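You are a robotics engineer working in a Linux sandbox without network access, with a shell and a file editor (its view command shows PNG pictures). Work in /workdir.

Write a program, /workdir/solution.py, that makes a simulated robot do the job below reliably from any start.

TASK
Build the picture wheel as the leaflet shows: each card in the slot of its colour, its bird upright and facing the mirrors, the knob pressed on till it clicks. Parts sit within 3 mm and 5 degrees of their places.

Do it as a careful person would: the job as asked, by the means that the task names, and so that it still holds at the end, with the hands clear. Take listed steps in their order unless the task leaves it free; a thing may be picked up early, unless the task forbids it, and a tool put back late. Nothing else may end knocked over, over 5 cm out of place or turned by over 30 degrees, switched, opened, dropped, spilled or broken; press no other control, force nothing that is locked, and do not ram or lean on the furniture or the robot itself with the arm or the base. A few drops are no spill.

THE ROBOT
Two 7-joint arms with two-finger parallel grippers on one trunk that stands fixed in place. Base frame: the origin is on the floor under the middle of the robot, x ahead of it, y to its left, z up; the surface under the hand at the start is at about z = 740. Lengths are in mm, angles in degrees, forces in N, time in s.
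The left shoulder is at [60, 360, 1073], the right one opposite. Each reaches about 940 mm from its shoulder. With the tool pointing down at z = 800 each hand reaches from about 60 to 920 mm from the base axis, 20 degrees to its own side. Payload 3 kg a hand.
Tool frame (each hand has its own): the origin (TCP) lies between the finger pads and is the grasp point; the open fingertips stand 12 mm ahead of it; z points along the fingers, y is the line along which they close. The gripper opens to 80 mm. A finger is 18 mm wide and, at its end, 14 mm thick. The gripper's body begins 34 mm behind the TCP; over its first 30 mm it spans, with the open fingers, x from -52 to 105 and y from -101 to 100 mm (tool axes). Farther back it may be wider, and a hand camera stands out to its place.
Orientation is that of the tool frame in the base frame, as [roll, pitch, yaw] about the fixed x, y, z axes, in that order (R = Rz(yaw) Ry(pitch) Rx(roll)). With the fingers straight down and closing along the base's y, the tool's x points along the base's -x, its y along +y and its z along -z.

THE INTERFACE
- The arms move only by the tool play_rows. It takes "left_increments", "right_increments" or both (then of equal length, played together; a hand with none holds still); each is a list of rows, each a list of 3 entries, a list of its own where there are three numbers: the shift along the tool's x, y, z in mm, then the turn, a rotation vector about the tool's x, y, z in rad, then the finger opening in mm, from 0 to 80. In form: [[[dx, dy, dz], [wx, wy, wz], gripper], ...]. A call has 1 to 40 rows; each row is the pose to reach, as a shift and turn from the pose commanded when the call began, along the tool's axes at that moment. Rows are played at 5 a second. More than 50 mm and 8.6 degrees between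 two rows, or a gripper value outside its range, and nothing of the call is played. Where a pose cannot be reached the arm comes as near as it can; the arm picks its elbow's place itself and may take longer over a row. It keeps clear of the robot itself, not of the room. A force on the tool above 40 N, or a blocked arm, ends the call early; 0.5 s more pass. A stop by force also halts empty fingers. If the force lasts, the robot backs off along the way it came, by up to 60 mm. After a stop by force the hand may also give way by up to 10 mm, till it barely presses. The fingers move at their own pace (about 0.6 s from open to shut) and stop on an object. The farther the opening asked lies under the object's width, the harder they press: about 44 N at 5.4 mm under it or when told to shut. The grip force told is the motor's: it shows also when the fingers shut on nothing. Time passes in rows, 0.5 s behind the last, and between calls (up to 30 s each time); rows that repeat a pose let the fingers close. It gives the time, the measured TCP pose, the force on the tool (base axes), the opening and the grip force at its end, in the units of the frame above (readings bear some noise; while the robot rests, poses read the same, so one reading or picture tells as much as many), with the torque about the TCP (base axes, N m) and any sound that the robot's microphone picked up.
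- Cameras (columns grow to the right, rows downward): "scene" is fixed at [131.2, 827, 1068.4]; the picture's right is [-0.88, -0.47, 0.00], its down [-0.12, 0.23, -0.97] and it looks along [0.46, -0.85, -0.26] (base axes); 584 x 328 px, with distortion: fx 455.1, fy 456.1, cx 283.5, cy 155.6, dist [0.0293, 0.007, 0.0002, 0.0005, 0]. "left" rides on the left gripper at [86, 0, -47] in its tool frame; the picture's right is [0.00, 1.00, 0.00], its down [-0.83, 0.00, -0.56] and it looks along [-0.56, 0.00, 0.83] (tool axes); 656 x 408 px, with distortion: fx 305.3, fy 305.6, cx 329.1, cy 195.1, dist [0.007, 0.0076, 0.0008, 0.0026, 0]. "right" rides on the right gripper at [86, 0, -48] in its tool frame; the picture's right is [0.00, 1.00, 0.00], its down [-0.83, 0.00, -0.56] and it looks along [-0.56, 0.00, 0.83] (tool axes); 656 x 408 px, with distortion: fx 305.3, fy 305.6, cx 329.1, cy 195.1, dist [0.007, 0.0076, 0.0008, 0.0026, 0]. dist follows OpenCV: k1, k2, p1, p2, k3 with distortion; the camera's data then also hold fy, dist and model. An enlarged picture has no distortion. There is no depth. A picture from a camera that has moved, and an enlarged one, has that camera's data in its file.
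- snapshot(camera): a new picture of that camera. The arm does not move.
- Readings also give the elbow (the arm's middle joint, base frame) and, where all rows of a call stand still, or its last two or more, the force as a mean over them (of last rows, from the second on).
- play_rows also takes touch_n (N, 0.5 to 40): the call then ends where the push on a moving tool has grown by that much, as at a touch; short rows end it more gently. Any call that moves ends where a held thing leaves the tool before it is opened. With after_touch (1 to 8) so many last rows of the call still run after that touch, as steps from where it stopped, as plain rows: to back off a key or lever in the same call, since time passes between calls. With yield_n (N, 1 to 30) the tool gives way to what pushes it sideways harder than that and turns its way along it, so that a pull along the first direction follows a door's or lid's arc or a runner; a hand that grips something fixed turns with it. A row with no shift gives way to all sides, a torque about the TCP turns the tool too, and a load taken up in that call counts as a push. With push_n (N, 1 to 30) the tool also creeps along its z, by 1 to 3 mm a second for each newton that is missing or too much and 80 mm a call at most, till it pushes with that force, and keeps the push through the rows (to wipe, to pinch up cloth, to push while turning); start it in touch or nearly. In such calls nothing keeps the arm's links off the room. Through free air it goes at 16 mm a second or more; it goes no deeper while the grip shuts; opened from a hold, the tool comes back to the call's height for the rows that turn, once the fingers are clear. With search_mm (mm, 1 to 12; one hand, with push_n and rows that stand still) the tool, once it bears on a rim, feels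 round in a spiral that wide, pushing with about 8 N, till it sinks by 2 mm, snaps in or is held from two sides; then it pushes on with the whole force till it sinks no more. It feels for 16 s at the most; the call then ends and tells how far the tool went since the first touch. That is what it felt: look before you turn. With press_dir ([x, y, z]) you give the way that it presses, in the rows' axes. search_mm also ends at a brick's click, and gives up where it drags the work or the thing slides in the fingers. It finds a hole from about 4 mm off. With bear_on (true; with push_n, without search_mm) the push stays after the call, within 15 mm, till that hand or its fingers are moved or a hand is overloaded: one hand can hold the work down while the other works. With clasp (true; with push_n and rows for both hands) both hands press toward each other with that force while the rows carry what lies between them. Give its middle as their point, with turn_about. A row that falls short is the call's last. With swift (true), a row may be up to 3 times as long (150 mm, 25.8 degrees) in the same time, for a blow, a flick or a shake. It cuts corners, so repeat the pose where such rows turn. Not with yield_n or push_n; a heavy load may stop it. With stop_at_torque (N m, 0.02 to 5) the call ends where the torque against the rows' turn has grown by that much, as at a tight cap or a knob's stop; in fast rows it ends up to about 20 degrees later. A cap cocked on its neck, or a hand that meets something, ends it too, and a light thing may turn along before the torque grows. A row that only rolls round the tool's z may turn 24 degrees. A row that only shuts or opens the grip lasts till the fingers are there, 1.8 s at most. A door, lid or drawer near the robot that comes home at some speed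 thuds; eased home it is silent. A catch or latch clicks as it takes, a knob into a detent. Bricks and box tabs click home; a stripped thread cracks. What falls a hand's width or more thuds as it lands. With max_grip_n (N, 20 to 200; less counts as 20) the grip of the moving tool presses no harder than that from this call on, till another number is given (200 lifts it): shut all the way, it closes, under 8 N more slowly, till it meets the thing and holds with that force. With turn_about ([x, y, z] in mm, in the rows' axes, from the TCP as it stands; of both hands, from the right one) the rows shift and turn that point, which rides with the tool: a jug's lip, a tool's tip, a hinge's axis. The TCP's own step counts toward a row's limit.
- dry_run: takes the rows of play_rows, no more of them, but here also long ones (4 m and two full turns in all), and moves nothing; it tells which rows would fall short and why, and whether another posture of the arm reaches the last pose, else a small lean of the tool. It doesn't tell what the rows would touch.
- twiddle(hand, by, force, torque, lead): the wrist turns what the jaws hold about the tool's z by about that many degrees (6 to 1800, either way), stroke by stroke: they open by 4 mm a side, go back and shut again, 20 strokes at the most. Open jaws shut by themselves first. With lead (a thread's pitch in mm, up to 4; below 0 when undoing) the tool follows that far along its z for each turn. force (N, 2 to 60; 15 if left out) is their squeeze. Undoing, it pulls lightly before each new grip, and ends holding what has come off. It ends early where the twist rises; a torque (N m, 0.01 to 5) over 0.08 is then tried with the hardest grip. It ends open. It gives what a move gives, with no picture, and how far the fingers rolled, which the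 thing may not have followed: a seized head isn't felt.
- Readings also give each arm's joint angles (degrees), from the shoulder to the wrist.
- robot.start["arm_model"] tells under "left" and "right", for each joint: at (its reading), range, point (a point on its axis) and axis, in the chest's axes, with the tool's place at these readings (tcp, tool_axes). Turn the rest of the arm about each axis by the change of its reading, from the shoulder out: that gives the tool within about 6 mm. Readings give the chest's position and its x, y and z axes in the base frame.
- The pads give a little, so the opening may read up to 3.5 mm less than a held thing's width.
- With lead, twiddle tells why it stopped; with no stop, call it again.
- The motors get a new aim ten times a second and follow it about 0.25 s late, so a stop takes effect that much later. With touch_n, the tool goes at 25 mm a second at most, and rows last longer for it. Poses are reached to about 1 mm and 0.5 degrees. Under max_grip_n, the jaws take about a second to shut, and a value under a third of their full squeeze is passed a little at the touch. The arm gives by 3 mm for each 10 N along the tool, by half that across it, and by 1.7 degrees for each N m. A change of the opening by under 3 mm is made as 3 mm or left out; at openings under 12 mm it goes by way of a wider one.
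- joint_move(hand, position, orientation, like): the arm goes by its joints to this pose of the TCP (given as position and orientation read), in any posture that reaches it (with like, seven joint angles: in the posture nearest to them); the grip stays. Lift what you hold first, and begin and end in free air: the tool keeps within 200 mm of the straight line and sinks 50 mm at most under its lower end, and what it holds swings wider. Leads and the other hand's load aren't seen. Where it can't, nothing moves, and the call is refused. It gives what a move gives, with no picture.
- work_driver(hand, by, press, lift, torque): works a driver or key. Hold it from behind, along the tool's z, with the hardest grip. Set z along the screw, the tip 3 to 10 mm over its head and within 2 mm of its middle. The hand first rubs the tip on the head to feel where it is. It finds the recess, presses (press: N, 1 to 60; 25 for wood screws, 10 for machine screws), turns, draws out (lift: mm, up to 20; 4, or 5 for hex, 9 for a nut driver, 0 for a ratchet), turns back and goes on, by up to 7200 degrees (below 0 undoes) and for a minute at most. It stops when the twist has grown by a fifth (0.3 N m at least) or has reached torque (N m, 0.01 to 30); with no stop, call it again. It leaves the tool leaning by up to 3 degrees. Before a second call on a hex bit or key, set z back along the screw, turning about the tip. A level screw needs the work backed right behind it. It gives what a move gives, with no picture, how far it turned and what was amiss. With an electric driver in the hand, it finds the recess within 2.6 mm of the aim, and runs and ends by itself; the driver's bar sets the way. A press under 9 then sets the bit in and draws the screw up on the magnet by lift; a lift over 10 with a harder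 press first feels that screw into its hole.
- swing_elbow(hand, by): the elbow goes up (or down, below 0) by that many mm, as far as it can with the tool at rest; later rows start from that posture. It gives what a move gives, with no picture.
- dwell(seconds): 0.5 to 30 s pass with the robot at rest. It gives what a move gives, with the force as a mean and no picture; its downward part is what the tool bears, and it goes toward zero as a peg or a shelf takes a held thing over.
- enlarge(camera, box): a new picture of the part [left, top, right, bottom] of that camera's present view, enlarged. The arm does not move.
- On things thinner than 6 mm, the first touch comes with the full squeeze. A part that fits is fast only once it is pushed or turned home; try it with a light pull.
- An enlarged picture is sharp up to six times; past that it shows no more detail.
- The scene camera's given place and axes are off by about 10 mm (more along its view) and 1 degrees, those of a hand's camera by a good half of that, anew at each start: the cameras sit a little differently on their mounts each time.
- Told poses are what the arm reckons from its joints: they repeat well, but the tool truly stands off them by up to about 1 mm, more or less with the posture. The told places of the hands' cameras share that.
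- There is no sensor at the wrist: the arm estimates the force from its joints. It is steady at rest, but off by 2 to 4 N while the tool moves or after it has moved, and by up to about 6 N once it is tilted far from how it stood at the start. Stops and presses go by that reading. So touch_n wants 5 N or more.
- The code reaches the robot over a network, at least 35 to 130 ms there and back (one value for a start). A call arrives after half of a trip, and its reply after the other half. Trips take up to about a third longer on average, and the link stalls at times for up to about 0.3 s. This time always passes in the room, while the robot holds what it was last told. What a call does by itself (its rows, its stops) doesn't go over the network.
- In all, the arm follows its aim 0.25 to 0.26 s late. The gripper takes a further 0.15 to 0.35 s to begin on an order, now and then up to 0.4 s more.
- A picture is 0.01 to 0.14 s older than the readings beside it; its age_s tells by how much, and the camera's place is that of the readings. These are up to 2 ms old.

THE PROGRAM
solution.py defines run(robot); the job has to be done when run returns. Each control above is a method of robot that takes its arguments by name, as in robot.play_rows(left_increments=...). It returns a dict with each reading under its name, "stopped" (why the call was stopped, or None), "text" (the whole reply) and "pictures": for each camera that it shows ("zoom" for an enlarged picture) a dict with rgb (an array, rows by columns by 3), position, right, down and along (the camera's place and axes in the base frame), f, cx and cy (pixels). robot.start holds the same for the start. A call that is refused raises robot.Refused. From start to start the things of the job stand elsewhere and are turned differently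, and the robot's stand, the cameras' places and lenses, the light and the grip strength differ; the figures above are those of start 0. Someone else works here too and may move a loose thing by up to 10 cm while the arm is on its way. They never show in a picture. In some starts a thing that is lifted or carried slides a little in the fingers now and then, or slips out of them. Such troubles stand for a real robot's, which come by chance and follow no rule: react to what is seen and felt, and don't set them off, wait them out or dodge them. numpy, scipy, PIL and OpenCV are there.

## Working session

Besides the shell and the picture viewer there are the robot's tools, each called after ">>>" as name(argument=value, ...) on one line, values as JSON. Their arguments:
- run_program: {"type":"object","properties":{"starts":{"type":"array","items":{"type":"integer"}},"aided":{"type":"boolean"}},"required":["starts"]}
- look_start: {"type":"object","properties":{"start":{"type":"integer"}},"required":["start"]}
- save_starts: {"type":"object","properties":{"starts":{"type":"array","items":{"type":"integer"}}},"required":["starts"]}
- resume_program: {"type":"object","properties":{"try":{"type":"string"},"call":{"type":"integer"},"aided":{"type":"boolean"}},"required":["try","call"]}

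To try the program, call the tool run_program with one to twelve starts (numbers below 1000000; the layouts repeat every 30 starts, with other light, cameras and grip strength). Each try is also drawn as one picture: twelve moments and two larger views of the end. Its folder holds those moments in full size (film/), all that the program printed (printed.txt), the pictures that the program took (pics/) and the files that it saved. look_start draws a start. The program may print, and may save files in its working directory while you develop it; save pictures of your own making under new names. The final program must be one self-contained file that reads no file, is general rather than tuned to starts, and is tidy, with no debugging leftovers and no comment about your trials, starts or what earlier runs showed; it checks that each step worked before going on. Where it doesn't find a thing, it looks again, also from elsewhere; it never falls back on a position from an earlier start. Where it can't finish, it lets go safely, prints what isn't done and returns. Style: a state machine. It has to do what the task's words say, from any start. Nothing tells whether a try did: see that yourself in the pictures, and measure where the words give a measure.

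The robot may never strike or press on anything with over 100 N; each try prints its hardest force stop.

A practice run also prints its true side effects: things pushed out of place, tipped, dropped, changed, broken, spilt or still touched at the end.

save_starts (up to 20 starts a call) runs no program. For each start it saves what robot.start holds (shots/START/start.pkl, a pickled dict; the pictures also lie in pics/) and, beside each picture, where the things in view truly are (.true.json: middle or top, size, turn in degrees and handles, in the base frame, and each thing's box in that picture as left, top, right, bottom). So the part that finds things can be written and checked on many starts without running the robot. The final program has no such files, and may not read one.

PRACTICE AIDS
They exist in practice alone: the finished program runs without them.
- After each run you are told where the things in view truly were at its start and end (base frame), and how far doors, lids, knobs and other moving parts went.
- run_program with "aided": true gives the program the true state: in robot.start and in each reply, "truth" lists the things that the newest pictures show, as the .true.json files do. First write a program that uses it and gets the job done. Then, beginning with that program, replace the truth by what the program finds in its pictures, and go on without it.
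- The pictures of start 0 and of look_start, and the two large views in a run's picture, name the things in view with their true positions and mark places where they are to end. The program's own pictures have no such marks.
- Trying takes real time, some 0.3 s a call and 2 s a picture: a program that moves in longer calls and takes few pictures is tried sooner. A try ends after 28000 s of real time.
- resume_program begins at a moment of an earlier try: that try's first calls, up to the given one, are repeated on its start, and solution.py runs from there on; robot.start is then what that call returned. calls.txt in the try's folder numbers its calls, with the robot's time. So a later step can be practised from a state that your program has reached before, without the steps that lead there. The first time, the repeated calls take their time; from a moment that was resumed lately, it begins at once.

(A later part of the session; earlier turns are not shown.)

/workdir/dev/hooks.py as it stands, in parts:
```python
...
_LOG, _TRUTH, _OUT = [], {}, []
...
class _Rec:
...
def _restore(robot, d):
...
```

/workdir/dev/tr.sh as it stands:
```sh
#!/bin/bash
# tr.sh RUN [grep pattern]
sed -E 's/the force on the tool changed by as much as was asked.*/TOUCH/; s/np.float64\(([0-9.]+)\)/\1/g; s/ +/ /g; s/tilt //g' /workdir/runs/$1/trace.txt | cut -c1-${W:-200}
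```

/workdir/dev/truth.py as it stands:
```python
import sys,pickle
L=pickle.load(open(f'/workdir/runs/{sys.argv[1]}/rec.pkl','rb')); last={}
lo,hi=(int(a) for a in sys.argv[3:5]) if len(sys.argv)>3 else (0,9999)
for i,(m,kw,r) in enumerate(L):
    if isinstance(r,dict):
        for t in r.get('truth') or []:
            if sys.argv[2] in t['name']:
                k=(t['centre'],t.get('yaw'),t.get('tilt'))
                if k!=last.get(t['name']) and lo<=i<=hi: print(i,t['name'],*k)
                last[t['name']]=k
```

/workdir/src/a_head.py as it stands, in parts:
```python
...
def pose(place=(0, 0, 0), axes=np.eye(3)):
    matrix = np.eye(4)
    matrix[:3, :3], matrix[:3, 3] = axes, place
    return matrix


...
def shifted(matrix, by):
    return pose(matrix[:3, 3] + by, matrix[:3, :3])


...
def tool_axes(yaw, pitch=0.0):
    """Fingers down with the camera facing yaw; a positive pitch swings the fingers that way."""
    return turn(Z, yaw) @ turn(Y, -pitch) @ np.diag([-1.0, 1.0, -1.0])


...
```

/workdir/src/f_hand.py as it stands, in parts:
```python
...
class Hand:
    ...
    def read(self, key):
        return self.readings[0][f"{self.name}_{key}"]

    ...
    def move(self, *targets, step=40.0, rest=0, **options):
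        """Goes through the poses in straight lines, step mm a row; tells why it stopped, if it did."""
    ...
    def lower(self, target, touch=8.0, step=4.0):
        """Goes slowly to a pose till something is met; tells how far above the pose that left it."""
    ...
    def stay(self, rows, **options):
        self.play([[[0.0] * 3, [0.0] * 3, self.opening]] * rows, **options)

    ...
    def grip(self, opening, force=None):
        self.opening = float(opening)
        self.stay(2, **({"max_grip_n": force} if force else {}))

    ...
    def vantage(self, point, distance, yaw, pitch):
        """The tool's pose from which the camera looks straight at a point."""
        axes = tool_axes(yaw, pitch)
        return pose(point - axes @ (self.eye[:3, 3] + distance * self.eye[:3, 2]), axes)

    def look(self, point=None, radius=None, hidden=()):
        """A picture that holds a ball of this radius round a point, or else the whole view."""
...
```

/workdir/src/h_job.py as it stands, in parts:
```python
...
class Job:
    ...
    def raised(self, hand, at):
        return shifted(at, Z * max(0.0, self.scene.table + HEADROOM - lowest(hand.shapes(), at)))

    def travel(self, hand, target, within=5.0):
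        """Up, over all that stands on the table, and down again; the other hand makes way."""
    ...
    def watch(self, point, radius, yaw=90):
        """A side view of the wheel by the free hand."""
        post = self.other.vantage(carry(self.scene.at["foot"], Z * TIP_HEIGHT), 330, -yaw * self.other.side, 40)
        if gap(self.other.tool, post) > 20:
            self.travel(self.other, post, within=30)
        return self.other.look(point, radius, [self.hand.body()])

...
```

>>> run_program(starts=[0,3,4,8,14,19,26,27], aided=true)

```text
start 0: the program ran to its end; ended at 1209 s after 736 calls; force stops 0; side effects: prax knob on the floor; picture: runs/015_start0/film.png
truly, at the start (base frame, mm): walnut wheel foot middle [531.0, 58.0, 799.0], turned 46.0 degrees; brass bearing middle [464.0, 347.0, 753.0], turned -64.0 degrees; slotted platter middle [625.0, 348.0, 762.0], turned -46.0 degrees; mirror drum middle [623.0, -138.0, 779.0], turned -11.0 degrees; red bird card middle [551.0, -157.0, 774.0], turned -84.0 degrees; orange bird card middle [487.0, -218.0, 774.0], turned -84.0 degrees; yellow bird card middle [562.0, -264.0, 774.0], turned -84.0 degrees; green bird card middle [476.0, -110.0, 774.0], turned -84.0 degrees; teal bird card middle [492.0, -271.0, 774.0], turned -84.0 degrees; blue bird card middle [556.0, -211.0, 774.0], turned -84.0 degrees; purple bird card middle [481.0, -164.0, 774.0], turned -84.0 degrees; pink bird card middle [545.0, -103.0, 774.0], turned -84.0 degrees; ball knob middle [389.0, -161.0, 751.0], turned 48.0 degrees; platter board middle [590.0, 349.0, 750.0], turned -91.0 degrees; bird card board middle [578.0, -181.0, 748.0], turned -84.0 degrees
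truly, at the end (base frame, mm): walnut wheel foot middle [532.0, 58.0, 799.0], turned 46.0 degrees; brass bearing middle [532.0, 58.0, 775.0], turned -25.0 degrees; slotted platter middle [532.0, 58.0, 794.0], turned 154.0 degrees; mirror drum middle [531.0, 58.0, 817.0], turned 111.0 degrees; red bird card middle [501.0, -5.0, 812.0], turned 154.0 degrees; orange bird card middle [465.0, 35.0, 812.0], turned 109.0 degrees; yellow bird card middle [469.0, 89.0, 812.0], turned 64.0 degrees; green bird card middle [509.0, 124.0, 812.0], turned 19.0 degrees; teal bird card middle [562.0, 121.0, 812.0], turned -26.0 degrees; blue bird card middle [598.0, 81.0, 812.0], turned -71.0 degrees; purple bird card middle [594.0, 28.0, 812.0], turned -116.0 degrees; pink bird card middle [555.0, -8.0, 812.0], turned -161.0 degrees; ball knob middle [232.0, -213.0, 11.0], turned 173.0 degrees; platter board middle [590.0, 349.0, 750.0], turned -91.0 degrees; bird card board middle [577.0, -181.0, 748.0], turned -84.0 degrees
knob: the knob slipped out of the fingers
knob: the knob is nowhere to be seen
knob: the knob is nowhere to be seen
knob: the knob is nowhere to be seen
knob: the knob is nowhere to be seen
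knob: the knob is nowhere to be seen
Not done: knob
calls 737 clock 1208.8 cpu 40

start 3: the program ran to its end; ended at 1087 s after 663 calls; force stops 0; side effects: none; picture: runs/015_start3/film.png
truly, at the start (base frame, mm): walnut wheel foot middle [485.0, 90.0, 799.0], turned -63.0 degrees; brass bearing middle [485.0, 319.0, 753.0], turned -91.0 degrees; slotted platter middle [620.0, 316.0, 762.0], turned -46.0 degrees; mirror drum middle [651.0, -201.0, 779.0], turned -151.0 degrees; red bird card middle [562.0, -189.0, 774.0], turned -89.0 degrees; orange bird card middle [493.0, -245.0, 774.0], turned -89.0 degrees; yellow bird card middle [564.0, -297.0, 774.0], turned -89.0 degrees; green bird card middle [491.0, -137.0, 774.0], turned -89.0 degrees; teal bird card middle [494.0, -299.0, 774.0], turned -89.0 degrees; blue bird card middle [563.0, -243.0, 774.0], turned -89.0 degrees; purple bird card middle [492.0, -191.0, 774.0], turned -89.0 degrees; pink bird card middle [561.0, -135.0, 774.0], turned -89.0 degrees; ball knob middle [705.0, -382.0, 751.0], turned -104.0 degrees; bird card board middle [587.0, -216.0, 748.0], turned -89.0 degrees; platter board middle [585.0, 317.0, 750.0], turned -91.0 degrees
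truly, at the end (base frame, mm): walnut wheel foot middle [485.0, 90.0, 799.0], turned -63.0 degrees; brass bearing middle [485.0, 90.0, 775.0], turned -66.0 degrees; slotted platter middle [484.0, 90.0, 794.0], turned 155.0 degrees; mirror drum middle [484.0, 90.0, 817.0], turned -69.0 degrees; red bird card middle [454.0, 27.0, 812.0], turned 154.0 degrees; orange bird card middle [418.0, 67.0, 812.0], turned 110.0 degrees; yellow bird card middle [421.0, 120.0, 812.0], turned 65.0 degrees; green bird card middle [461.0, 156.0, 812.0], turned 20.0 degrees; teal bird card middle [514.0, 153.0, 812.0], turned -25.0 degrees; blue bird card middle [550.0, 114.0, 812.0], turned -70.0 degrees; purple bird card middle [547.0, 60.0, 812.0], turned -115.0 degrees; pink bird card middle [508.0, 25.0, 812.0], turned -160.0 degrees; ball knob middle [485.0, 90.0, 861.0], turned 1.0 degrees; platter board middle [585.0, 317.0, 750.0], turned -91.0 degrees; bird card board middle [590.0, -216.0, 748.0], turned -89.0 degrees
The picture wheel is built.
calls 664 clock 1087.2 cpu 45

start 4: the program ran to its end; ended at 844 s after 537 calls; force stops 0; side effects: none; picture: runs/015_start4/film.png
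truly, at the start (base frame, mm): walnut wheel foot middle [372.0, -8.0, 799.0], turned 78.0 degrees; brass bearing middle [386.0, 336.0, 753.0], turned -100.0 degrees; slotted platter middle [519.0, 312.0, 762.0], turned -55.0 degrees; mirror drum middle [549.0, -187.0, 779.0], turned -42.0 degrees; red bird card middle [455.0, -183.0, 774.0], turned -90.0 degrees; orange bird card middle [385.0, -237.0, 774.0], turned -90.0 degrees; yellow bird card middle [455.0, -291.0, 774.0], turned -90.0 degrees; green bird card middle [385.0, -129.0, 774.0], turned -90.0 degrees; teal bird card middle [385.0, -291.0, 774.0], turned -90.0 degrees; blue bird card middle [455.0, -237.0, 774.0], turned -90.0 degrees; purple bird card middle [385.0, -183.0, 774.0], turned -90.0 degrees; pink bird card middle [455.0, -129.0, 774.0], turned -90.0 degrees; ball knob middle [640.0, -293.0, 751.0], turned -91.0 degrees; picture wheel leaflet middle [830.0, 159.0, 873.0], turned -100.0 degrees; bird card board middle [480.0, -210.0, 748.0], turned -90.0 degrees
truly, at the end (base frame, mm): walnut wheel foot middle [372.0, -8.0, 799.0], turned 78.0 degrees; slotted platter middle [372.0, -8.0, 794.0], turned 150.0 degrees; mirror drum middle [372.0, -9.0, 817.0], turned 105.0 degrees; red bird card middle [337.0, -69.0, 812.0], turned 150.0 degrees; orange bird card middle [305.0, -26.0, 812.0], turned 105.0 degrees; yellow bird card middle [312.0, 28.0, 812.0], turned 60.0 degrees; green bird card middle [355.0, 59.0, 812.0], turned 14.0 degrees; teal bird card middle [407.0, 52.0, 812.0], turned -30.0 degrees; blue bird card middle [440.0, 10.0, 812.0], turned -75.0 degrees; purple bird card middle [433.0, -43.0, 812.0], turned -120.0 degrees; pink bird card middle [390.0, -76.0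, 812.0], turned -166.0 degrees; ball knob middle [360.0, -350.0, 751.0], turned -160.0 degrees; platter board middle [485.0, 318.0, 750.0], turned -100.0 degrees; bird card board middle [481.0, -210.0, 748.0], turned -90.0 degrees
knob: the fingers met something on their way to the knob
knob: the fingers met something on their way to the knob
knob: the fingers met something on their way to the knob
knob: the fingers met something on their way to the knob
knob: the fingers met something on their way to the knob
knob: the fingers met something on their way to the knob
knob: the fingers met something on their way to the knob
knob: the fingers met something on their way to the knob
Not done: knob
calls 538 clock 844.1 cpu 43

start 8: the program ran to its end; ended at 2528 s after 1463 calls; force stops 1, the hardest at 40 N; side effects: none; picture: runs/015_start8/film.png
truly, at the start (base frame, mm): walnut wheel foot middle [631.0, 74.0, 799.0], turned -63.0 degrees; brass bearing middle [535.0, 428.0, 753.0], turned 176.0 degrees; slotted platter middle [679.0, 315.0, 762.0], turned -52.0 degrees; mirror drum middle [736.0, -70.0, 775.0], turned 81.0 degrees; red bird card middle [605.0, -183.0, 774.0], turned -90.0 degrees; orange bird card middle [535.0, -237.0, 774.0], turned -90.0 degrees; yellow bird card middle [605.0, -291.0, 774.0], turned -90.0 degrees; green bird card middle [535.0, -129.0, 774.0], turned -90.0 degrees; teal bird card middle [535.0, -291.0, 774.0], turned -90.0 degrees; blue bird card middle [605.0, -237.0, 774.0], turned -90.0 degrees; purple bird card middle [535.0, -183.0, 774.0], turned -90.0 degrees; pink bird card middle [605.0, -129.0, 774.0], turned -90.0 degrees; ball knob middle [466.0, -206.0, 751.0], turned -78.0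 degrees; bird card board middle [630.0, -210.0, 748.0], turned -90.0 degrees; platter board middle [644.0, 320.0, 750.0], turned -97.0 degrees
truly, at the end (base frame, mm): walnut wheel foot middle [631.0, 74.0, 799.0], turned -63.0 degrees; slotted platter middle [631.0, 74.0, 794.0], turned 154.0 degrees; mirror drum middle [632.0, 74.0, 817.0], turned -161.0 degrees; red bird card middle [600.0, 11.0, 812.0], turned 153.0 degrees; orange bird card middle [565.0, 51.0, 812.0], turned 109.0 degrees; yellow bird card middle [568.0, 105.0, 812.0], turned 64.0 degrees; green bird card middle [609.0, 140.0, 812.0], turned 19.0 degrees; teal bird card middle [662.0, 137.0, 812.0], turned -26.0 degrees; blue bird card middle [697.0, 96.0, 812.0], turned -71.0 degrees; purple bird card middle [694.0, 43.0, 812.0], turned -116.0 degrees; pink bird card middle [654.0, 7.0, 812.0], turned -162.0 degrees; ball knob middle [661.0, -330.0, 752.0], turned -166.0 degrees; bird card board middle [628.0, -210.0, 748.0], turned -90.0 degrees; platter board middle [644.0, 320.0, 750.0], turned -97.0 degrees; picture wheel leaflet middle [968.0, 166.0, 873.0], turned -92.0 degrees
knob: the fingers met something on their way to the knob
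Not done: knob
calls 1464 clock 2528.4 cpu 64

start 14: the program ran to its end; ended at 403 s after 197 calls; force stops 0; side effects: none; picture: runs/015_start14/film.png
truly, at the start (base frame, mm): walnut wheel foot middle [566.0, 17.0, 799.0], turned 173.0 degrees; brass bearing middle [586.0, 431.0, 753.0], turned -78.0 degrees; slotted platter middle [733.0, 346.0, 762.0], turned -49.0 degrees; mirror drum middle [797.0, -109.0, 778.0], turned 110.0 degrees; red bird card middle [689.0, -194.0, 774.0], turned -93.0 degrees; orange bird card middle [616.0, -245.0, 774.0], turned -93.0 degrees; yellow bird card middle [683.0, -302.0, 774.0], turned -93.0 degrees; green bird card middle [622.0, -137.0, 774.0], turned -93.0 degrees; teal bird card middle [613.0, -299.0, 774.0], turned -93.0 degrees; blue bird card middle [686.0, -248.0, 774.0], turned -93.0 degrees; purple bird card middle [619.0, -191.0, 774.0], turned -93.0 degrees; pink bird card middle [692.0, -141.0, 774.0], turned -93.0 degrees; ball knob middle [544.0, -286.0, 751.0], turned 148.0 degrees; bird card board middle [712.0, -223.0, 748.0], turned -93.0 degrees; platter board middle [698.0, 349.0, 750.0], turned -94.0 degrees
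truly, at the end (base frame, mm): walnut wheel foot middle [566.0, 17.0, 799.0], turned 173.0 degrees; brass bearing middle [566.0, 16.0, 775.0], turned 1.0 degrees; slotted platter middle [566.0, 16.0, 794.0], turned -20.0 degrees; mirror drum middle [566.0, 16.0, 817.0], turned 25.0 degrees; red bird card middle [572.0, -387.0, 741.0], turned -180.0 degrees; orange bird card middle [616.0, -245.0, 774.0], turned -93.0 degrees; yellow bird card middle [683.0, -302.0, 774.0], turned -93.0 degrees; green bird card middle [622.0, -137.0, 774.0], turned -93.0 degrees; teal bird card middle [613.0, -298.0, 774.0], turned -93.0 degrees; blue bird card middle [686.0, -248.0, 774.0], turned -93.0 degrees; purple bird card middle [619.0, -191.0, 774.0], turned -93.0 degrees; pink bird card middle [692.0, -141.0, 774.0], turned -93.0 degrees; ball knob middle [544.0, -286.0, 751.0], turned 148.0 degrees; platter board middle [698.0, 349.0, 750.0], turned -94.0 degrees
red: the red does not lie in the fingers as it should
red: the red does not lie in the fingers as it should
red: the red does not lie in the fingers as it should
red: the red does not lie in the fingers as it should
red: the red does not lie in the fingers as it should
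red: the red does not lie in the fingers as it should
red: the red does not lie in the fingers as it should
red: the red does not lie in the fingers as it should
Not done: red, orange, yellow, green, teal, blue, purple, pink, knob
calls 198 clock 402.9 cpu 15

start 19: the program ran to its end; ended at 481 s after 310 calls; force stops 0; side effects: none; picture: runs/015_start19/film.png
truly, at the start (base frame, mm): walnut wheel foot middle [617.0, -73.0, 799.0], turned 37.0 degrees; brass bearing middle [592.0, 303.0, 753.0], turned -31.0 degrees; slotted platter middle [727.0, 216.0, 762.0], turned -61.0 degrees; mirror drum middle [809.0, -240.0, 779.0], turned 70.0 degrees; red bird card middle [655.0, -283.0, 774.0], turned -90.0 degrees; orange bird card middle [585.0, -337.0, 774.0], turned -90.0 degrees; yellow bird card middle [655.0, -391.0, 774.0], turned -90.0 degrees; green bird card middle [585.0, -229.0, 774.0], turned -90.0 degrees; teal bird card middle [585.0, -391.0, 774.0], turned -90.0 degrees; blue bird card middle [655.0, -337.0, 774.0], turned -90.0 degrees; purple bird card middle [585.0, -283.0, 774.0], turned -90.0 degrees; pink bird card middle [655.0, -229.0, 774.0], turned -90.0 degrees; ball knob middle [799.0, -430.0, 752.0], turned -112.0 degrees; platter board middle [694.0, 226.0, 750.0], turned -106.0 degrees
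truly, at the end (base frame, mm): walnut wheel foot middle [617.0, -74.0, 799.0], turned 37.0 degrees; brass bearing middle [617.0, -73.0, 775.0], turned 113.0 degrees; slotted platter middle [617.0, -74.0, 794.0], turned -23.0 degrees; mirror drum middle [617.0, -74.0, 817.0], turned 22.0 degrees; red bird card middle [644.0, -10.0, 812.0], turned -23.0 degrees; orange bird card middle [585.0, -337.0, 774.0], turned -90.0 degrees; yellow bird card middle [655.0, -391.0, 774.0], turned -90.0 degrees; green bird card middle [585.0, -229.0, 774.0], turned -90.0 degrees; teal bird card middle [585.0, -391.0, 774.0], turned -90.0 degrees; blue bird card middle [655.0, -337.0, 774.0], turned -90.0 degrees; purple bird card middle [585.0, -283.0, 774.0], turned -90.0 degrees; pink bird card middle [655.0, -229.0, 774.0], turned -90.0 degrees; ball knob middle [799.0, -430.0, 752.0], turned -112.0 degrees; bird card board middle [680.0, -310.0, 748.0], turned -90.0 degrees
bearing: it does not sit right
orange: the right hand did not get where it should
orange: the right hand did not get where it should
orange: the right hand did not get where it should
orange: the right hand did not get where it should
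orange: the right hand did not get where it should
orange: the right hand did not get where it should
orange: the right hand did not get where it should
orange: the right hand did not get where it should
Not done: orange, yellow, green, teal, blue, purple, pink, knob
calls 311 clock 480.9 cpu 16

start 26: the program ran to its end; ended at 402 s after 207 calls; force stops 0; side effects: none; picture: runs/015_start26/film.png
truly, at the start (base frame, mm): walnut wheel foot middle [572.0, 44.0, 799.0], turned 82.0 degrees; brass bearing middle [420.0, 341.0, 753.0], turned -98.0 degrees; slotted platter middle [554.0, 322.0, 762.0], turned -53.0 degrees; mirror drum middle [590.0, -185.0, 779.0], turned -135.0 degrees; red bird card middle [520.0, -192.0, 774.0], turned -90.0 degrees; orange bird card middle [450.0, -246.0, 774.0], turned -90.0 degrees; yellow bird card middle [520.0, -300.0, 774.0], turned -90.0 degrees; green bird card middle [450.0, -138.0, 774.0], turned -90.0 degrees; teal bird card middle [450.0, -300.0, 774.0], turned -90.0 degrees; blue bird card middle [520.0, -246.0, 774.0], turned -90.0 degrees; purple bird card middle [450.0, -192.0, 774.0], turned -90.0 degrees; pink bird card middle [520.0, -138.0, 774.0], turned -90.0 degrees; ball knob middle [395.0, -342.0, 751.0], turned -120.0 degrees; picture wheel leaflet middle [841.0, 136.0, 873.0], turned -100.0 degrees; bird card board middle [545.0, -219.0, 748.0], turned -90.0 degrees
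truly, at the end (base frame, mm): walnut wheel foot middle [572.0, 44.0, 799.0], turned 82.0 degrees; slotted platter middle [572.0, 43.0, 794.0], turned -22.0 degrees; mirror drum middle [572.0, 43.0, 817.0], turned -157.0 degrees; red bird card middle [574.0, -424.0, 766.0], turned 180.0 degrees; orange bird card middle [450.0, -246.0, 774.0], turned -90.0 degrees; yellow bird card middle [520.0, -300.0, 774.0], turned -90.0 degrees; green bird card middle [450.0, -138.0, 774.0], turned -90.0 degrees; teal bird card middle [450.0, -300.0, 774.0], turned -90.0 degrees; blue bird card middle [520.0, -246.0, 774.0], turned -90.0 degrees; purple bird card middle [450.0, -192.0, 774.0], turned -90.0 degrees; pink bird card middle [520.0, -138.0, 774.0], turned -90.0 degrees; ball knob middle [395.0, -342.0, 751.0], turned -120.0 degrees; platter board middle [519.0, 327.0, 750.0], turned -98.0 degrees; bird card board middle [545.0, -219.0, 748.0], turned -90.0 degrees
red: the red does not lie in the fingers as it should
red: the red does not lie in the fingers as it should
red: the red does not lie in the fingers as it should
red: the red does not lie in the fingers as it should
red: the red does not lie in the fingers as it should
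red: the red does not lie in the fingers as it should
red: the red does not lie in the fingers as it should
red: the red does not lie in the fingers as it should
Not done: red, orange, yellow, green, teal, blue, purple, pink, knob
calls 208 clock 402.1 cpu 14

start 27: the program ran to its end; ended at 418 s after 226 calls; force stops 0; side effects: none; picture: runs/015_start27/film.png
truly, at the start (base frame, mm): walnut wheel foot middle [440.0, 74.0, 799.0], turned -63.0 degrees; brass bearing middle [476.0, 368.0, 753.0], turned 91.0 degrees; slotted platter middle [598.0, 367.0, 762.0], turned 84.0 degrees; mirror drum middle [582.0, -127.0, 779.0], turned 155.0 degrees; red bird card middle [430.0, -188.0, 774.0], turned -91.0 degrees; orange bird card middle [359.0, -241.0, 774.0], turned -91.0 degrees; yellow bird card middle [428.0, -296.0, 774.0], turned -91.0 degrees; green bird card middle [360.0, -133.0, 774.0], turned -91.0 degrees; teal bird card middle [358.0, -295.0, 774.0], turned -91.0 degrees; blue bird card middle [429.0, -242.0, 774.0], turned -91.0 degrees; purple bird card middle [360.0, -187.0, 774.0], turned -91.0 degrees; pink bird card middle [430.0, -134.0, 774.0], turned -91.0 degrees; ball knob middle [361.0, -361.0, 751.0], turned -117.0 degrees; picture wheel leaflet middle [852.0, -15.0, 873.0], turned -90.0 degrees; bird card board middle [454.0, -215.0, 748.0], turned -91.0 degrees
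truly, at the end (base frame, mm): walnut wheel foot middle [440.0, 75.0, 799.0], turned -63.0 degrees; slotted platter middle [440.0, 74.0, 794.0], turned -23.0 degrees; mirror drum middle [440.0, 74.0, 817.0], turned 112.0 degrees; red bird card middle [497.0, -423.0, 766.0], turned 180.0 degrees; orange bird card middle [359.0, -241.0, 774.0], turned -91.0 degrees; yellow bird card middle [428.0, -296.0, 774.0], turned -91.0 degrees; green bird card middle [360.0, -133.0, 774.0], turned -91.0 degrees; teal bird card middle [358.0, -295.0, 774.0], turned -91.0 degrees; blue bird card middle [429.0, -242.0, 774.0], turned -91.0 degrees; purple bird card middle [360.0, -187.0, 774.0], turned -91.0 degrees; pink bird card middle [430.0, -134.0, 774.0], turned -91.0 degrees; ball knob middle [361.0, -361.0, 751.0], turned -117.0 degrees; platter board middle [473.0, 351.0, 750.0], turned -91.0 degrees; bird card board middle [454.0, -215.0, 748.0], turned -91.0 degrees
red: the red does not lie in the fingers as it should
red: the red does not lie in the fingers as it should
red: the red does not lie in the fingers as it should
red: the red does not lie in the fingers as it should
red: the red does not lie in the fingers as it should
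red: the red does not lie in the fingers as it should
red: the red does not lie in the fingers as it should
red: the red does not lie in the fingers as it should
Not done: red, orange, yellow, green, teal, blue, purple, pink, knob
calls 227 clock 418.3 cpu 14
```

```bash
cd /workdir; for s in 14 26 27; do W=180 dev/tr.sh 015_start$s | grep -A9 "locate red" | head -12;  python dev/truth.py 015_start$s "red bird" | tail -8 | head -5; done; W=250 dev/tr.sh 015_start19 | grep -A9 "locate orange" | head -14;  W=200 dev/tr.sh 015_start19 | grep -B2 -A3 "at seat bearing" | head -20
```

```text
[locate red] #114 t=192
 measure red True [ 688.9 -193.2 747.8] ERR [ 0.2 0.9 -0.2] 1/0 dyaw -0.2 q 0.99
[grasp red] #118 t=198
 grasp at [ 689.4 -193.1 797.8] yaw 87 lean 1
 lower left 0.6 F [-0.6, 1.3, -0.2]
[aim red] #126 t=209
 TROUBLE the red does not lie in the fingers as it should #133 q [0.0, 0.79]
[recover red] #133 t=228
[aim red] #133 t=228
 TROUBLE the red does not lie in the fingers as it should #141 q [0.0, 0.8]
184 red bird card [592.0, 81.0, 898.0] -20.0 0
186 red bird card [460.0, -429.0, 1008.0] -166.0 0
187 red bird card [448.0, -480.0, 1018.0] 180.0 0
190 red bird card [464.0, -214.0, 1073.0] 180.0 11
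192 red bird card [570.0, -418.0, 782.0] -180.0 0
[locate red] #122 t=201
 measure red True [ 519.9 -191.6 747.3] ERR [ 0.2 0.5 -0.7] 1/0 dyaw -0.1 q 1.00
[grasp red] #126 t=206
 grasp at [ 520.4 -191.4 797.3] yaw 90 lean 1
 lower left -0.9 F [-0.7, -2.2, -0.4]
[aim red] #132 t=215
 elbow left [62.2, 12.2, -63.6, 129.8, 60.1, 63.9, -128.6] -> [-30.6, 6.2, 32.0, 131.3, 48.1, 53.7, -121.7]
 elbow left [-57.4, -28.3, 38.7, 146.0, 20.3, 58.4, -33.3] -> [-16.7, -22.3, -0.4, 147.0, -0.1, 55.2, -16.9]
 TROUBLE the red does not lie in the fingers as it should #143 q [0.0, 0.83]
[recover red] #143 t=240
197 red bird card [450.0, -480.0, 1019.0] -180.0 0
198 red bird card [451.0, -480.0, 1019.0] -180.0 0
200 red bird card [488.0, -181.0, 1057.0] 180.0 12
202 red bird card [574.0, -427.0, 783.0] 180.0 0
203 red bird card [574.0, -424.0, 766.0] 180.0 0
[locate red] #124 t=199
 measure red True [ 429.6 -187.1 747.6] ERR [-0.2 0.9 -0.4] 1/0 dyaw -0.0 q 0.99
[grasp red] #128 t=205
 grasp at [ 430.1 -187.1 797.6] yaw 89 lean 1
 lower left -0.3 F [0.7, 0.9, -0.2]
[aim red] #135 t=216
 elbow left [64.7, -44.0, -72.9, 157.6, -2.4, 39.6, -89.7] -> [30.7, -18.6, -33.9, 155.2, 40.5, 49.4, -121.0]
 TROUBLE the red does not lie in the fingers as it should #144 q [0.0, 0.82]
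[recover red] #144 t=237
[aim red] #144 t=237
208 red bird card [469.0, 107.0, 906.0] -31.0 0
209 red bird card [470.0, 138.0, 899.0] -23.0 0
210 red bird card [470.0, 137.0, 899.0] -23.0 0
211 red bird card [452.0, -449.0, 1012.0] -172.0 0
212 red bird card [451.0, -480.0, 1018.0] -180.0 0
[locate orange] #168 t=257
 measure orange False [ 460.3 -251.5 747.6] q 0.18
 #176 right [295.5, -228.7, 937.1] F [-0.4, -1.3, 2.4] w 15.4 right hand out of reach, approached as far as the arm can: row 3 (row 3: the arm would meet the robot's body; short by 5.0 mm and 5.0 degrees)
 #177 right [295.9, -229.0, 937.0] F [-0.3, 0.1, 3.2] w 15.4 right hand out of reach, approached as far as the arm can: row 1 (row 1: the arm would meet the robot's body; short by 7.0 mm and 7.0 degrees)
 TROUBLE the right hand did not get where it should #177 q [0.31]
[recover orange] #177 t=274
[locate orange] #177 t=274
 elbow right [77.1, -66.1, -60.3, 173.7, -62.5, 69.2, -86.9] -> [77.1, -66.1, -60.3, 173.7, -62.5, 69.2, -86.9]
 elbow right [74.5, -27.1, -62.1, 154.7, -32.0, 46.4, 44.7] -> [-2.4, -14.7, 19.7, 156.2, 9.1, 40.8, 14.5]
 measure orange False [ 460.3 -251.5 747.6] q 0.16
 #190 right [294.6, -222.0, 928.7] F [-0.3, -2.2, 1.7] w 15.4 right hand out of reach, approached as far as the arm can: row 5 (row 5: the arm would meet the robot's body; short by 9.0 mm and 9.0 degrees)
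 elbow right [77.2, -62.9, -59.6, 173.5, -60.4, 65.8, -98.7] -> [76.0, -61.3, -58.4, 173.7, -59.1, 64.2, -99.6]
 #194 right [292.8, -224.6, 933.5] F [0.3, -0.8, 3.0] w 15.4 right hand out of reach, approached as far as the arm can: row 3 (row 3: the arm would meet the robot's body; short by 6.0 mm and 8.0 degrees)
 #195 right [292.8, -224.7, 933.5] F [0.3, -0.9, 3.1] w 15.4 right hand out of reach, approached as far as the arm can: row 1 (row 1: the arm would meet the robot's body; short by 6.0 mm and 8.0 degrees)
 lower left 2.5 F [-3.6, 2.9, 5.4]
[check bearing] #60 t=102
 at seat bearing q 0.96 off [-0.2 0.3 49.3] lean 1.1 yaw 4.1 ERR [ 0.2 -0.5 0.3] 1/1 
[grasp bearing] #63 t=104
 grasp at [617. -73.4 832.8] yaw -42 lean 1
 lower left -0.1 F [-1.6, 1.1, -0.1]
--
 lower left -0.1 F [0.1, 2.4, 0.4]
[check bearing] #82 t=131
 at seat bearing q 0.89 off [-0.3 0.5 0.1] lean 0.6 yaw 1.3 ERR [-0.2 -0. -0.1] 1/0 
[locate platter] #85 t=133
 measure platter True [727.4 215.3 747.5] ERR [ 0.5 -0.8 -0.5] 1/0 dyaw -0.3 q 0.92
[grasp platter] #89 t=139
```

```bash
cd /workdir && cat > dev/knob.sh <<'E'
W=${W:-150} /workdir/dev/tr.sh $1 | awk '/\[locate knob/{f=1} f' | grep -v "at seat [a-jl-z]\|elbow\|score 0.[0-2]\|\[grasp\|\[locate\|\[recover\|\[inspect" | head -${2:-30}
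E
chmod +x dev/knob.sh; for s in 0 4; do echo == $s; dev/knob.sh 015_start$s 26; done; echo == 8; dev/knob.sh 015_start8 50
```

```text
== 0
 measure knob True [ 388.1 -160.4 751.6] ERR [-0.9 0.6 0.6] 0/78 q 0.97
 hole [0.1 5.4 8.4] alpha 147 score -0.00 78
 hole [-7.9 5.9 -2. ] alpha 79 score 0.49 78
 grasp at [ 389.5 -161.1 757.8] yaw -40 lean 15
 lower left 0.4 F [-1.0, 0.5, 1.1]
[set_down knob] #371 t=589
 lower left -0.3 F [-0.3, 0.4, 0.7]
 measure knob False [ 563.2 -367.4 775.4] q 0.05
 measure knob True [ 559. -331.1 751.9] ERR [0. 1.9 0.9] 0/157 q 0.96
 hole [-1.8 3.4 9.2] alpha 157 score 0.99 157
 grasp at [ 560.2 -332.4 758.6] yaw -50 lean 15
 lower left -0.1 F [-1.1, -0.2, 0.0]
[set_down knob] #400 t=639
 lower left 0.4 F [0.0, 0.2, 1.3]
 measure knob True [ 533.6 -356.7 751.6] ERR [0.6 1.3 0.6] 0/180 q 0.97
 hole [-0.3 0.2 10. ] alpha 178 score 0.88 180
 grasp at [ 535. -355.5 758.4] yaw 40 lean 15
 lower left -0.9 F [-0.7, 0.1, 0.9]
[set_down knob] #424 t=679
 lower left -0.3 F [0.3, 0.3, 1.0]
 measure knob True [ 527.2 -373.1 751.8] ERR [-0.8 0.9 0.8] 127/117 q 0.97
 hole [-2.5 -8.6 4.4] alpha 116 score 0.35 117
 hole [-3.5 -7.7 5.4] alpha 122 score 0.60 117
 grasp at [ 528.1 -371.6 758.5] yaw 60 lean 15
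 lower left -0.1 F [-0.6, 1.0, -0.5]
[set_down knob] #446 t=717
== 4
 measure knob True [ 640.1 -292.8 750.7] ERR [ 0.1 0.2 -0.3] 0/157 q 0.86
 hole [-3.8 -0.4 9.2] alpha 158 score 1.00 157
 grasp at [ 641.8 -292.2 757.4] yaw 20 lean 15
 lower left 0.1 F [0.2, 1.5, 1.2]
[set_down knob] #403 t=618
 lower left 0.3 F [0.1, 2.6, 1.7]
 measure knob False [ 370.9 -397.6 774.3] q 0.00
 measure knob True [ 359.6 -350.1 750. ] ERR [-0.4 -0.1 -1. ] 0/117 q 0.83
 hole [0.8 2. 9.8] alpha 168 score -0.05 117
 hole [-0.1 5.3 8.5] alpha 148 score -0.01 117
 grasp at [ 361.3 -349.5 756.8] yaw 20 lean 15
 #433 right [363.1, -347.8, 762.4] F [0.1, 0.6, 1.8] w 38.1 stopped in row 7 (right hand): TOUCH
 #434 right [363.2, -348.3, 762.3] F [1.0, 0.6, 1.8] w 38.1 stopped in row 2 (right hand): TOUCH
 lower left 5.6 F [1.0, 0.6, 1.8]
 TROUBLE the fingers met something on their way to the knob #434 q [0.99]
 measure knob True [ 359.6 -350. 749.7] ERR [-0.4 0. -1.3] 0/117 q 0.86
 hole [0.6 1.1 9.9] alpha 173 score -0.05 117
 hole [-0.1 5.5 8.4] alpha 147 score -0.02 117
 grasp at [ 361.3 -349.3 756.5] yaw 20 lean 15
 #450 right [363.1, -348.4, 762.2] F [-0.2, 0.0, 0.8] w 38.1 stopped in row 7 (right hand): TOUCH
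 #451 right [363.3, -348.4, 762.2] F [0.1, 1.1, 2.2] w 38.1 stopped in row 2 (right hand): TOUCH
 lower left 5.8 F [0.1, 1.1, 2.2]
 TROUBLE the fingers met something on their way to the knob #451 q [0.97]
 measure knob True [ 359.6 -350.1 749.9] ERR [-0.4 -0.1 -1.1] 0/117 q 0.84
 hole [1.3 1.6 9.8] alpha 168 score -0.05 117
 hole [0.4 5.7 8.2] alpha 145 score -0.02 117
== 8
 measure knob True [ 466.7 -206.4 751. ] ERR [ 0.7 -0.4 -0. ] 0/180 q 0.99
 hole [-0.3 0.4 10. ] alpha 177 score 0.95 180
 grasp at [ 468.2 -205.5 757.8] yaw 30 lean 15
 lower left -0.1 F [0.1, 1.1, 0.1]
[set_down knob] #371 t=580
 lower left -0.8 F [0.0, -0.6, -0.7]
 measure knob False [ 631.3 -398.1 774.3] q 0.08
 measure knob True [ 642.8 -378.9 751. ] ERR [ 0.8 0.1 -0. ] 0/117 q 0.87
 hole [4.1 4.2 8.1] alpha 144 score -0.02 117
 grasp at [ 642.8 -378.9 758. ] yaw 40 lean 0
 lower left 0.0 F [1.1, -0.6, 0.8]
 load moved 1.3 hold [1.1 0.1 7.6] lean 0.0 REL [-1.1 0.9 0.1] q [0.8]
 load moved 0.0 hold [1.1 0.1 7.6] lean 0.0 REL [-0.9 1.3 -0.4] q [0.93]
 hole [1. 9. 4.3] alpha 115 score 0.65 117
[set_down knob] #404 t=633
 lower left 0.3 F [1.0, 2.2, -0.1]
 measure knob True [ 632.4 -397.2 751.3] ERR [ 0.4 -0.2 0.3] 101/98 q 0.89
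 hole [4.7 1.6 8.7] alpha 150 score -0.03 98
 grasp at [ 633.5 -398.6 758.1] yaw -50 lean 15
 lower left -0.2 F [1.0, -0.4, 0.0]
[set_down knob] #422 t=666
 lower left 0.1 F [-0.3, -1.1, -1.8]
 measure knob False [ 632.7 -397.8 775.2] q 0.00
 measure knob True [ 718.2 -405.3 751.1] ERR [ 1.2 -0.3 0.1] 0/157 q 0.93
 hole [2.2 3.5 9.1] alpha 155 score 0.67 157
 grasp at [ 716.4 -405.6 757.9] yaw -170 lean 15
 lower left -0.2 F [-1.5, 0.8, -0.2]
[set_down knob] #451 t=716
 lower left -0.7 F [1.3, 0.0, 1.0]
 measure knob True [ 640.5 -395.5 750.7] ERR [ 0.5 -0.5 -0.3] 109/117 q 0.94
 hole [4.1 4.8 7.8] alpha 141 score -0.02 117
 hole [ 3.7 -7.6 5.3] alpha 122 score 0.49 117
 grasp at [ 639.8 -393.8 757.4] yaw -250 lean 15
 lower left 0.6 F [-0.1, 1.1, 0.5]
[set_down knob] #471 t=753
 lower left -0.5 F [0.0, -1.6, -0.1]
 measure knob False [ 632.4 -398.2 774.6] q 0.00
 measure knob True [ 579.7 -397.8 751. ] ERR [ 0.7 -0.8 -0. ] 0/117 q 0.94
 hole [-8.4 -2.1 5. ] alpha 120 score 0.53 117
 grasp at [ 581.4 -397.2 757.7] yaw 20 lean 15
 lower left -0.5 F [-0.7, -0.3, 0.0]
[set_down knob] #497 t=799
 lower left -0.6 F [0.0, -1.8, -0.1]
 measure knob False [ 632.2 -397.9 774.5] q 0.12
 measure knob True [ 639.1 -373.5 751. ] ERR [ 1.1 -0.5 -0. ] 0/180 q 0.96
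 hole [-0.3 0.4 10. ] alpha 177 score 0.89 180
 grasp at [ 640.4 -372.3 757.7] yaw 40 lean 15
 lower left -0.4 F [1.5, 1.7, 0.9]
[set_down knob] #523 t=843
 lower left -0.1 F [-1.1, -1.4, -2.5]
```

```bash
cd /workdir
cat > tmp/exp1.py <<'E'

def run(robot):
    rec = _Rec(robot); j = _restore(rec, _RESUME[2]); hand, scene = j.hand, j.scene
    def tell(tag):
        t = _TRUTH['ball knob'][0]; print(tag, t['centre'], t['tilt'], t['yaw'], 'tool', hand.read('position'), 'F', hand.read('wrist_force'), 'g', hand.read('gripper_force'), hand.width)
    try:
        tell('start')
        holder = np.array([535., -264, 757])
        hand.look()
        j.travel(hand, j.raised(hand, hand.vantage(holder, 150, 30, 0))); hand.look(holder, 25)
        spot = np.array([620., -400, 752])
        tool = pose(spot - tool_axes(40) @ hand.hold[:3, 3], tool_axes(40))
        j.travel(hand, shifted(tool, Z * 10)); hand.grip(0, 20); tell('above')
        hand.lower(shifted(tool, -Z * 5), touch=6, step=2); tell('down')
        for force, way in ((6, 1), (10, -1), (15, 1), (20, -1)):
            hand.stay(5, push_n=force)
            hand.move(hand.tool @ pose(X * 12 * way), step=2, push_n=force); tell('drag %d' % force)
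    except Exception: print(_tb.format_exc()[-500:])
E
python dev/build.py resume 015_start8 371 set_down tmp/exp1.py
```

```text
resume at (371, 'set_down')
1649 lines
```

>>> resume_program(try="015_start8", call=371, aided=true)

```text
start 8: the program ran to its end; ended at 580 s after 0 calls; force stops 0; side effects: prax knob is still touched; picture: runs/016_start8/film.png
truly, at the start (base frame, mm): walnut wheel foot middle [631.0, 74.0, 799.0], turned -63.0 degrees; brass bearing middle [535.0, 428.0, 753.0], turned 176.0 degrees; slotted platter middle [679.0, 315.0, 762.0], turned -52.0 degrees; mirror drum middle [736.0, -70.0, 775.0], turned 81.0 degrees; red bird card middle [605.0, -183.0, 774.0], turned -90.0 degrees; orange bird card middle [535.0, -237.0, 774.0], turned -90.0 degrees; yellow bird card middle [605.0, -291.0, 774.0], turned -90.0 degrees; green bird card middle [535.0, -129.0, 774.0], turned -90.0 degrees; teal bird card middle [535.0, -291.0, 774.0], turned -90.0 degrees; blue bird card middle [605.0, -237.0, 774.0], turned -90.0 degrees; purple bird card middle [535.0, -183.0, 774.0], turned -90.0 degrees; pink bird card middle [605.0, -129.0, 774.0], turned -90.0 degrees; ball knob middle [466.0, -206.0, 751.0], turned -78.0 degrees; bird card board middle [630.0, -210.0, 748.0], turned -90.0 degrees; platter board middle [644.0, 320.0, 750.0], turned -97.0 degrees
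truly, at the end (base frame, mm): walnut wheel foot middle [631.0, 74.0, 799.0], turned -63.0 degrees; slotted platter middle [631.0, 74.0, 794.0], turned 154.0 degrees; mirror drum middle [632.0, 74.0, 817.0], turned -161.0 degrees; red bird card middle [600.0, 11.0, 812.0], turned 153.0 degrees; orange bird card middle [565.0, 51.0, 812.0], turned 109.0 degrees; yellow bird card middle [568.0, 105.0, 812.0], turned 64.0 degrees; green bird card middle [609.0, 140.0, 812.0], turned 19.0 degrees; teal bird card middle [662.0, 137.0, 812.0], turned -26.0 degrees; blue bird card middle [697.0, 96.0, 812.0], turned -71.0 degrees; purple bird card middle [694.0, 43.0, 812.0], turned -116.0 degrees; pink bird card middle [654.0, 7.0, 812.0], turned -162.0 degrees; ball knob middle [466.0, -206.0, 776.0], turned -78.0 degrees; bird card board middle [628.0, -210.0, 748.0], turned -90.0 degrees; platter board middle [644.0, 320.0, 750.0], turned -97.0 degrees; picture wheel leaflet middle [968.0, 166.0, 873.0], turned -92.0 degrees
Traceback (most recent call last):
  File "solution.py", line 1637, in run
    tell('start')
    ~~~~^^^^^^^^^
  File "solution.py", line 1635, in tell
    t = _TRUTH['ball knob'][0]; print(tag, t['centre'], t['tilt'], t['yaw'], 'tool', hand.read('position'), 'F', hand.read('wrist_force'), 'g', hand.read('gripper_force'), hand.width)
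        ~~~~~~^^^^^^^^^^^^^
KeyError: 'ball knob'
```

```bash
cd /workdir && python - <<'E'
s=open('tmp/exp1.py').read()
s=s.replace("t = _TRUTH['ball knob'][0];","t = _TRUTH.get('ball knob', ({'centre':0,'tilt':0,'yaw':0},))[0];")
open('tmp/exp1.py','w').write(s)
E
python dev/build.py resume 015_start8 371 set_down tmp/exp1.py
```

```text
resume at (371, 'set_down')
1649 lines
```

>>> resume_program(try="015_start8", call=371, aided=true)

```text
start 8: the program ran to its end; ended at 604 s after 15 calls; force stops 0; side effects: prax knob is still touched; picture: runs/017_start8/film.png
truly, at the start (base frame, mm): walnut wheel foot middle [631.0, 74.0, 799.0], turned -63.0 degrees; brass bearing middle [535.0, 428.0, 753.0], turned 176.0 degrees; slotted platter middle [679.0, 315.0, 762.0], turned -52.0 degrees; mirror drum middle [736.0, -70.0, 775.0], turned 81.0 degrees; red bird card middle [605.0, -183.0, 774.0], turned -90.0 degrees; orange bird card middle [535.0, -237.0, 774.0], turned -90.0 degrees; yellow bird card middle [605.0, -291.0, 774.0], turned -90.0 degrees; green bird card middle [535.0, -129.0, 774.0], turned -90.0 degrees; teal bird card middle [535.0, -291.0, 774.0], turned -90.0 degrees; blue bird card middle [605.0, -237.0, 774.0], turned -90.0 degrees; purple bird card middle [535.0, -183.0, 774.0], turned -90.0 degrees; pink bird card middle [605.0, -129.0, 774.0], turned -90.0 degrees; ball knob middle [466.0, -206.0, 751.0], turned -78.0 degrees; bird card board middle [630.0, -210.0, 748.0], turned -90.0 degrees; platter board middle [644.0, 320.0, 750.0], turned -97.0 degrees
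truly, at the end (base frame, mm): walnut wheel foot middle [631.0, 74.0, 799.0], turned -63.0 degrees; slotted platter middle [631.0, 74.0, 794.0], turned 154.0 degrees; mirror drum middle [632.0, 74.0, 817.0], turned -161.0 degrees; red bird card middle [600.0, 11.0, 812.0], turned 153.0 degrees; orange bird card middle [565.0, 51.0, 812.0], turned 109.0 degrees; yellow bird card middle [568.0, 105.0, 812.0], turned 64.0 degrees; green bird card middle [609.0, 140.0, 812.0], turned 19.0 degrees; teal bird card middle [662.0, 137.0, 812.0], turned -26.0 degrees; blue bird card middle [697.0, 96.0, 812.0], turned -71.0 degrees; purple bird card middle [694.0, 43.0, 812.0], turned -116.0 degrees; pink bird card middle [654.0, 7.0, 812.0], turned -162.0 degrees; ball knob middle [620.0, -402.0, 752.0], turned -68.0 degrees; bird card board middle [628.0, -210.0, 748.0], turned -90.0 degrees; platter board middle [644.0, 320.0, 750.0], turned -97.0 degrees; picture wheel leaflet middle [968.0, 166.0, 873.0], turned -92.0 degrees
start 0 0 0 tool [467.7, -205.8, 783.2] F [1.3, 0.5, -1.3] g 35.4 22.2
above [619.0, -399.0, 762.0] 165 -68.0 tool [619.6, -399.5, 768.8] F [-0.1, 0.7, -1.4] g 21.3 22.2
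down [619.0, -399.0, 752.0] 166 -68.0 tool [619.9, -399.6, 758.5] F [-1.6, 0.5, -0.4] g 22.0 22.2
drag 6 [613.0, -406.0, 751.0] 156 -66.0 tool [613.2, -406.4, 758.0] F [1.8, 2.2, 4.7] g 21.8 22.2
drag 10 [619.0, -402.0, 751.0] 158 -67.0 tool [619.6, -402.8, 757.6] F [-6.4, -4.9, 10.8] g 21.1 22.2
drag 15 [616.0, -405.0, 751.0] 136 -64.0 tool [616.1, -405.6, 755.9] F [5.2, 5.6, 12.9] g 19.4 22.2
drag 20 [620.0, -402.0, 752.0] 161 -68.0 tool [620.6, -402.2, 753.3] F [-7.2, -2.7, 20.4] g 19.8 22.2
```

```bash
cd /workdir; python dev/sum.py 015 | grep -v "does not lie\|did not get where\|met something\|nowhere"; W=200 dev/tr.sh 015_start0 | grep -B7 -A1 "slipped"; python dev/truth.py 015_start0 knob 440 520 | tail -14; W=230 dev/tr.sh 015_start8 | grep -B4 -A3 "40 N" | head -12
```

```text
== 015_start0 t=1209 cards off 1.1 yaw 0 tilt 0 | drum 2 z817 | knob z11 | elbow 23 short 0 feel 0 setdown 12 str 0 tw 1
     #640 right [461.7, -106.4, 1046.4] F [-1.2, 1.2, 0.7] w 0.0 heard: thud | stopped in row 11 (right hand): the held thing left the tool; the commanded pose is now the mea
     TROUBLE the knob slipped out of the fingers #640 q [0.97]
     #641 right [461.4, -106.9, 1046.1] F [-1.1, 0.7, 0.2] w 13.0 heard: thud
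== 015_start3 t=1087 cards off 1.5 yaw 1 tilt 0 | drum 1 z817 | knob z861 | elbow 21 short 0 feel 2 setdown 9 str 1 tw 1
== 015_start4 t=844 cards off 1.3 yaw 1 tilt 1 | drum 0 z817 | knob z751 | elbow 15 short 0 feel 0 setdown 1 str 0 tw 3
== 015_start8 t=2528 cards off 0.8 yaw 1 tilt 0 | drum 0 z817 | knob z752 | elbow 27 short 0 feel 0 setdown 39 str 1 tw 2
== 015_start14 t=403 cards off 475.5 yaw 163 tilt 90 | drum 0 z817 | knob z751 | elbow 1 short 0 feel 0 setdown 1 str 0 tw 0
== 015_start19 t=481 cards off 307.4 yaw 158 tilt 1 | drum 0 z817 | knob z752 | elbow 25 short 22 feel 0 setdown 0 str 0 tw 0
== 015_start26 t=402 cards off 535.4 yaw 158 tilt 0 | drum 0 z817 | knob z751 | elbow 9 short 0 feel 0 setdown 1 str 0 tw 0
== 015_start27 t=418 cards off 565.1 yaw 158 tilt 0 | drum 0 z817 | knob z751 | elbow 17 short 0 feel 0 setdown 1 str 0 tw 0
 hole [-0.9 4.8 -8.7] alpha 30 score 0.07 43
 hole [ 8.2 -5.7 1.1] alpha 96 score 0.18 43
 load moved 0.8 hold [0.1 0.5 7.8] lean 0.0 REL [ 0.7 1.1 -0. ] q [0.97]
 hole [-0.3 4.9 -8.7] alpha 29 score 0.07 65
 hole [ 8.6 -1.6 4.8] alpha 119 score 0.25 65
[set_down knob] #639 t=1054
 #640 right [461.7, -106.4, 1046.4] F [-1.2, 1.2, 0.7] w 0.0 heard: thud | stopped in row 11 (right hand): the held thing left the tool; the commanded pose is now the measured one
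 TROUBLE the knob slipped out of the fingers #640 q [0.97]
[recover knob] #640 t=1057
491 ball knob [563.0, -371.0, 752.0] 5.0 98
492 ball knob [563.0, -371.0, 777.0] 5.0 98
493 ball knob [431.0, -159.0, 1077.0] -86.0 95
495 ball knob [652.0, -318.0, 792.0] -9.0 45
496 ball knob [652.0, -318.0, 774.0] -9.0 45
497 ball knob [562.0, -332.0, 752.0] -141.0 92
498 ball knob [551.0, -307.0, 751.0] 163.0 116
499 ball knob [551.0, -307.0, 751.0] 163.0 117
515 ball knob [550.0, -306.0, 751.0] 162.0 120
516 ball knob [550.0, -306.0, 775.0] 162.0 120
517 ball knob [531.0, 25.0, 950.0] -169.0 127
518 ball knob [531.0, 25.0, 950.0] -168.0 127
519 ball knob [531.0, 25.0, 950.0] -169.0 127
520 ball knob [531.0, 16.0, 947.0] -127.0 119
 hole [1.1 8.3 5.4] alpha 123 score 0.01 33
 hole [-0.3 5.8 8.1] alpha 144 score 0.04 33
[grasp knob] #1454 t=2516
 grasp at [ 659.6 -330.8 758.3] yaw 10 lean 0
 #1463 right [660.5, -331.1, 761.2] F [-2.1, 0.4, 5.2] w 38.1 stops so far: 1, the hardest at 40 N | stopped in row 7 (right hand): the force on the tool passed its limit at 40 N (the readings are from after the stop); the command
 lower left 3.0 F [-2.1, 0.4, 5.2]
 TROUBLE the fingers met something on their way to the knob #1463 q [0.94]
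```

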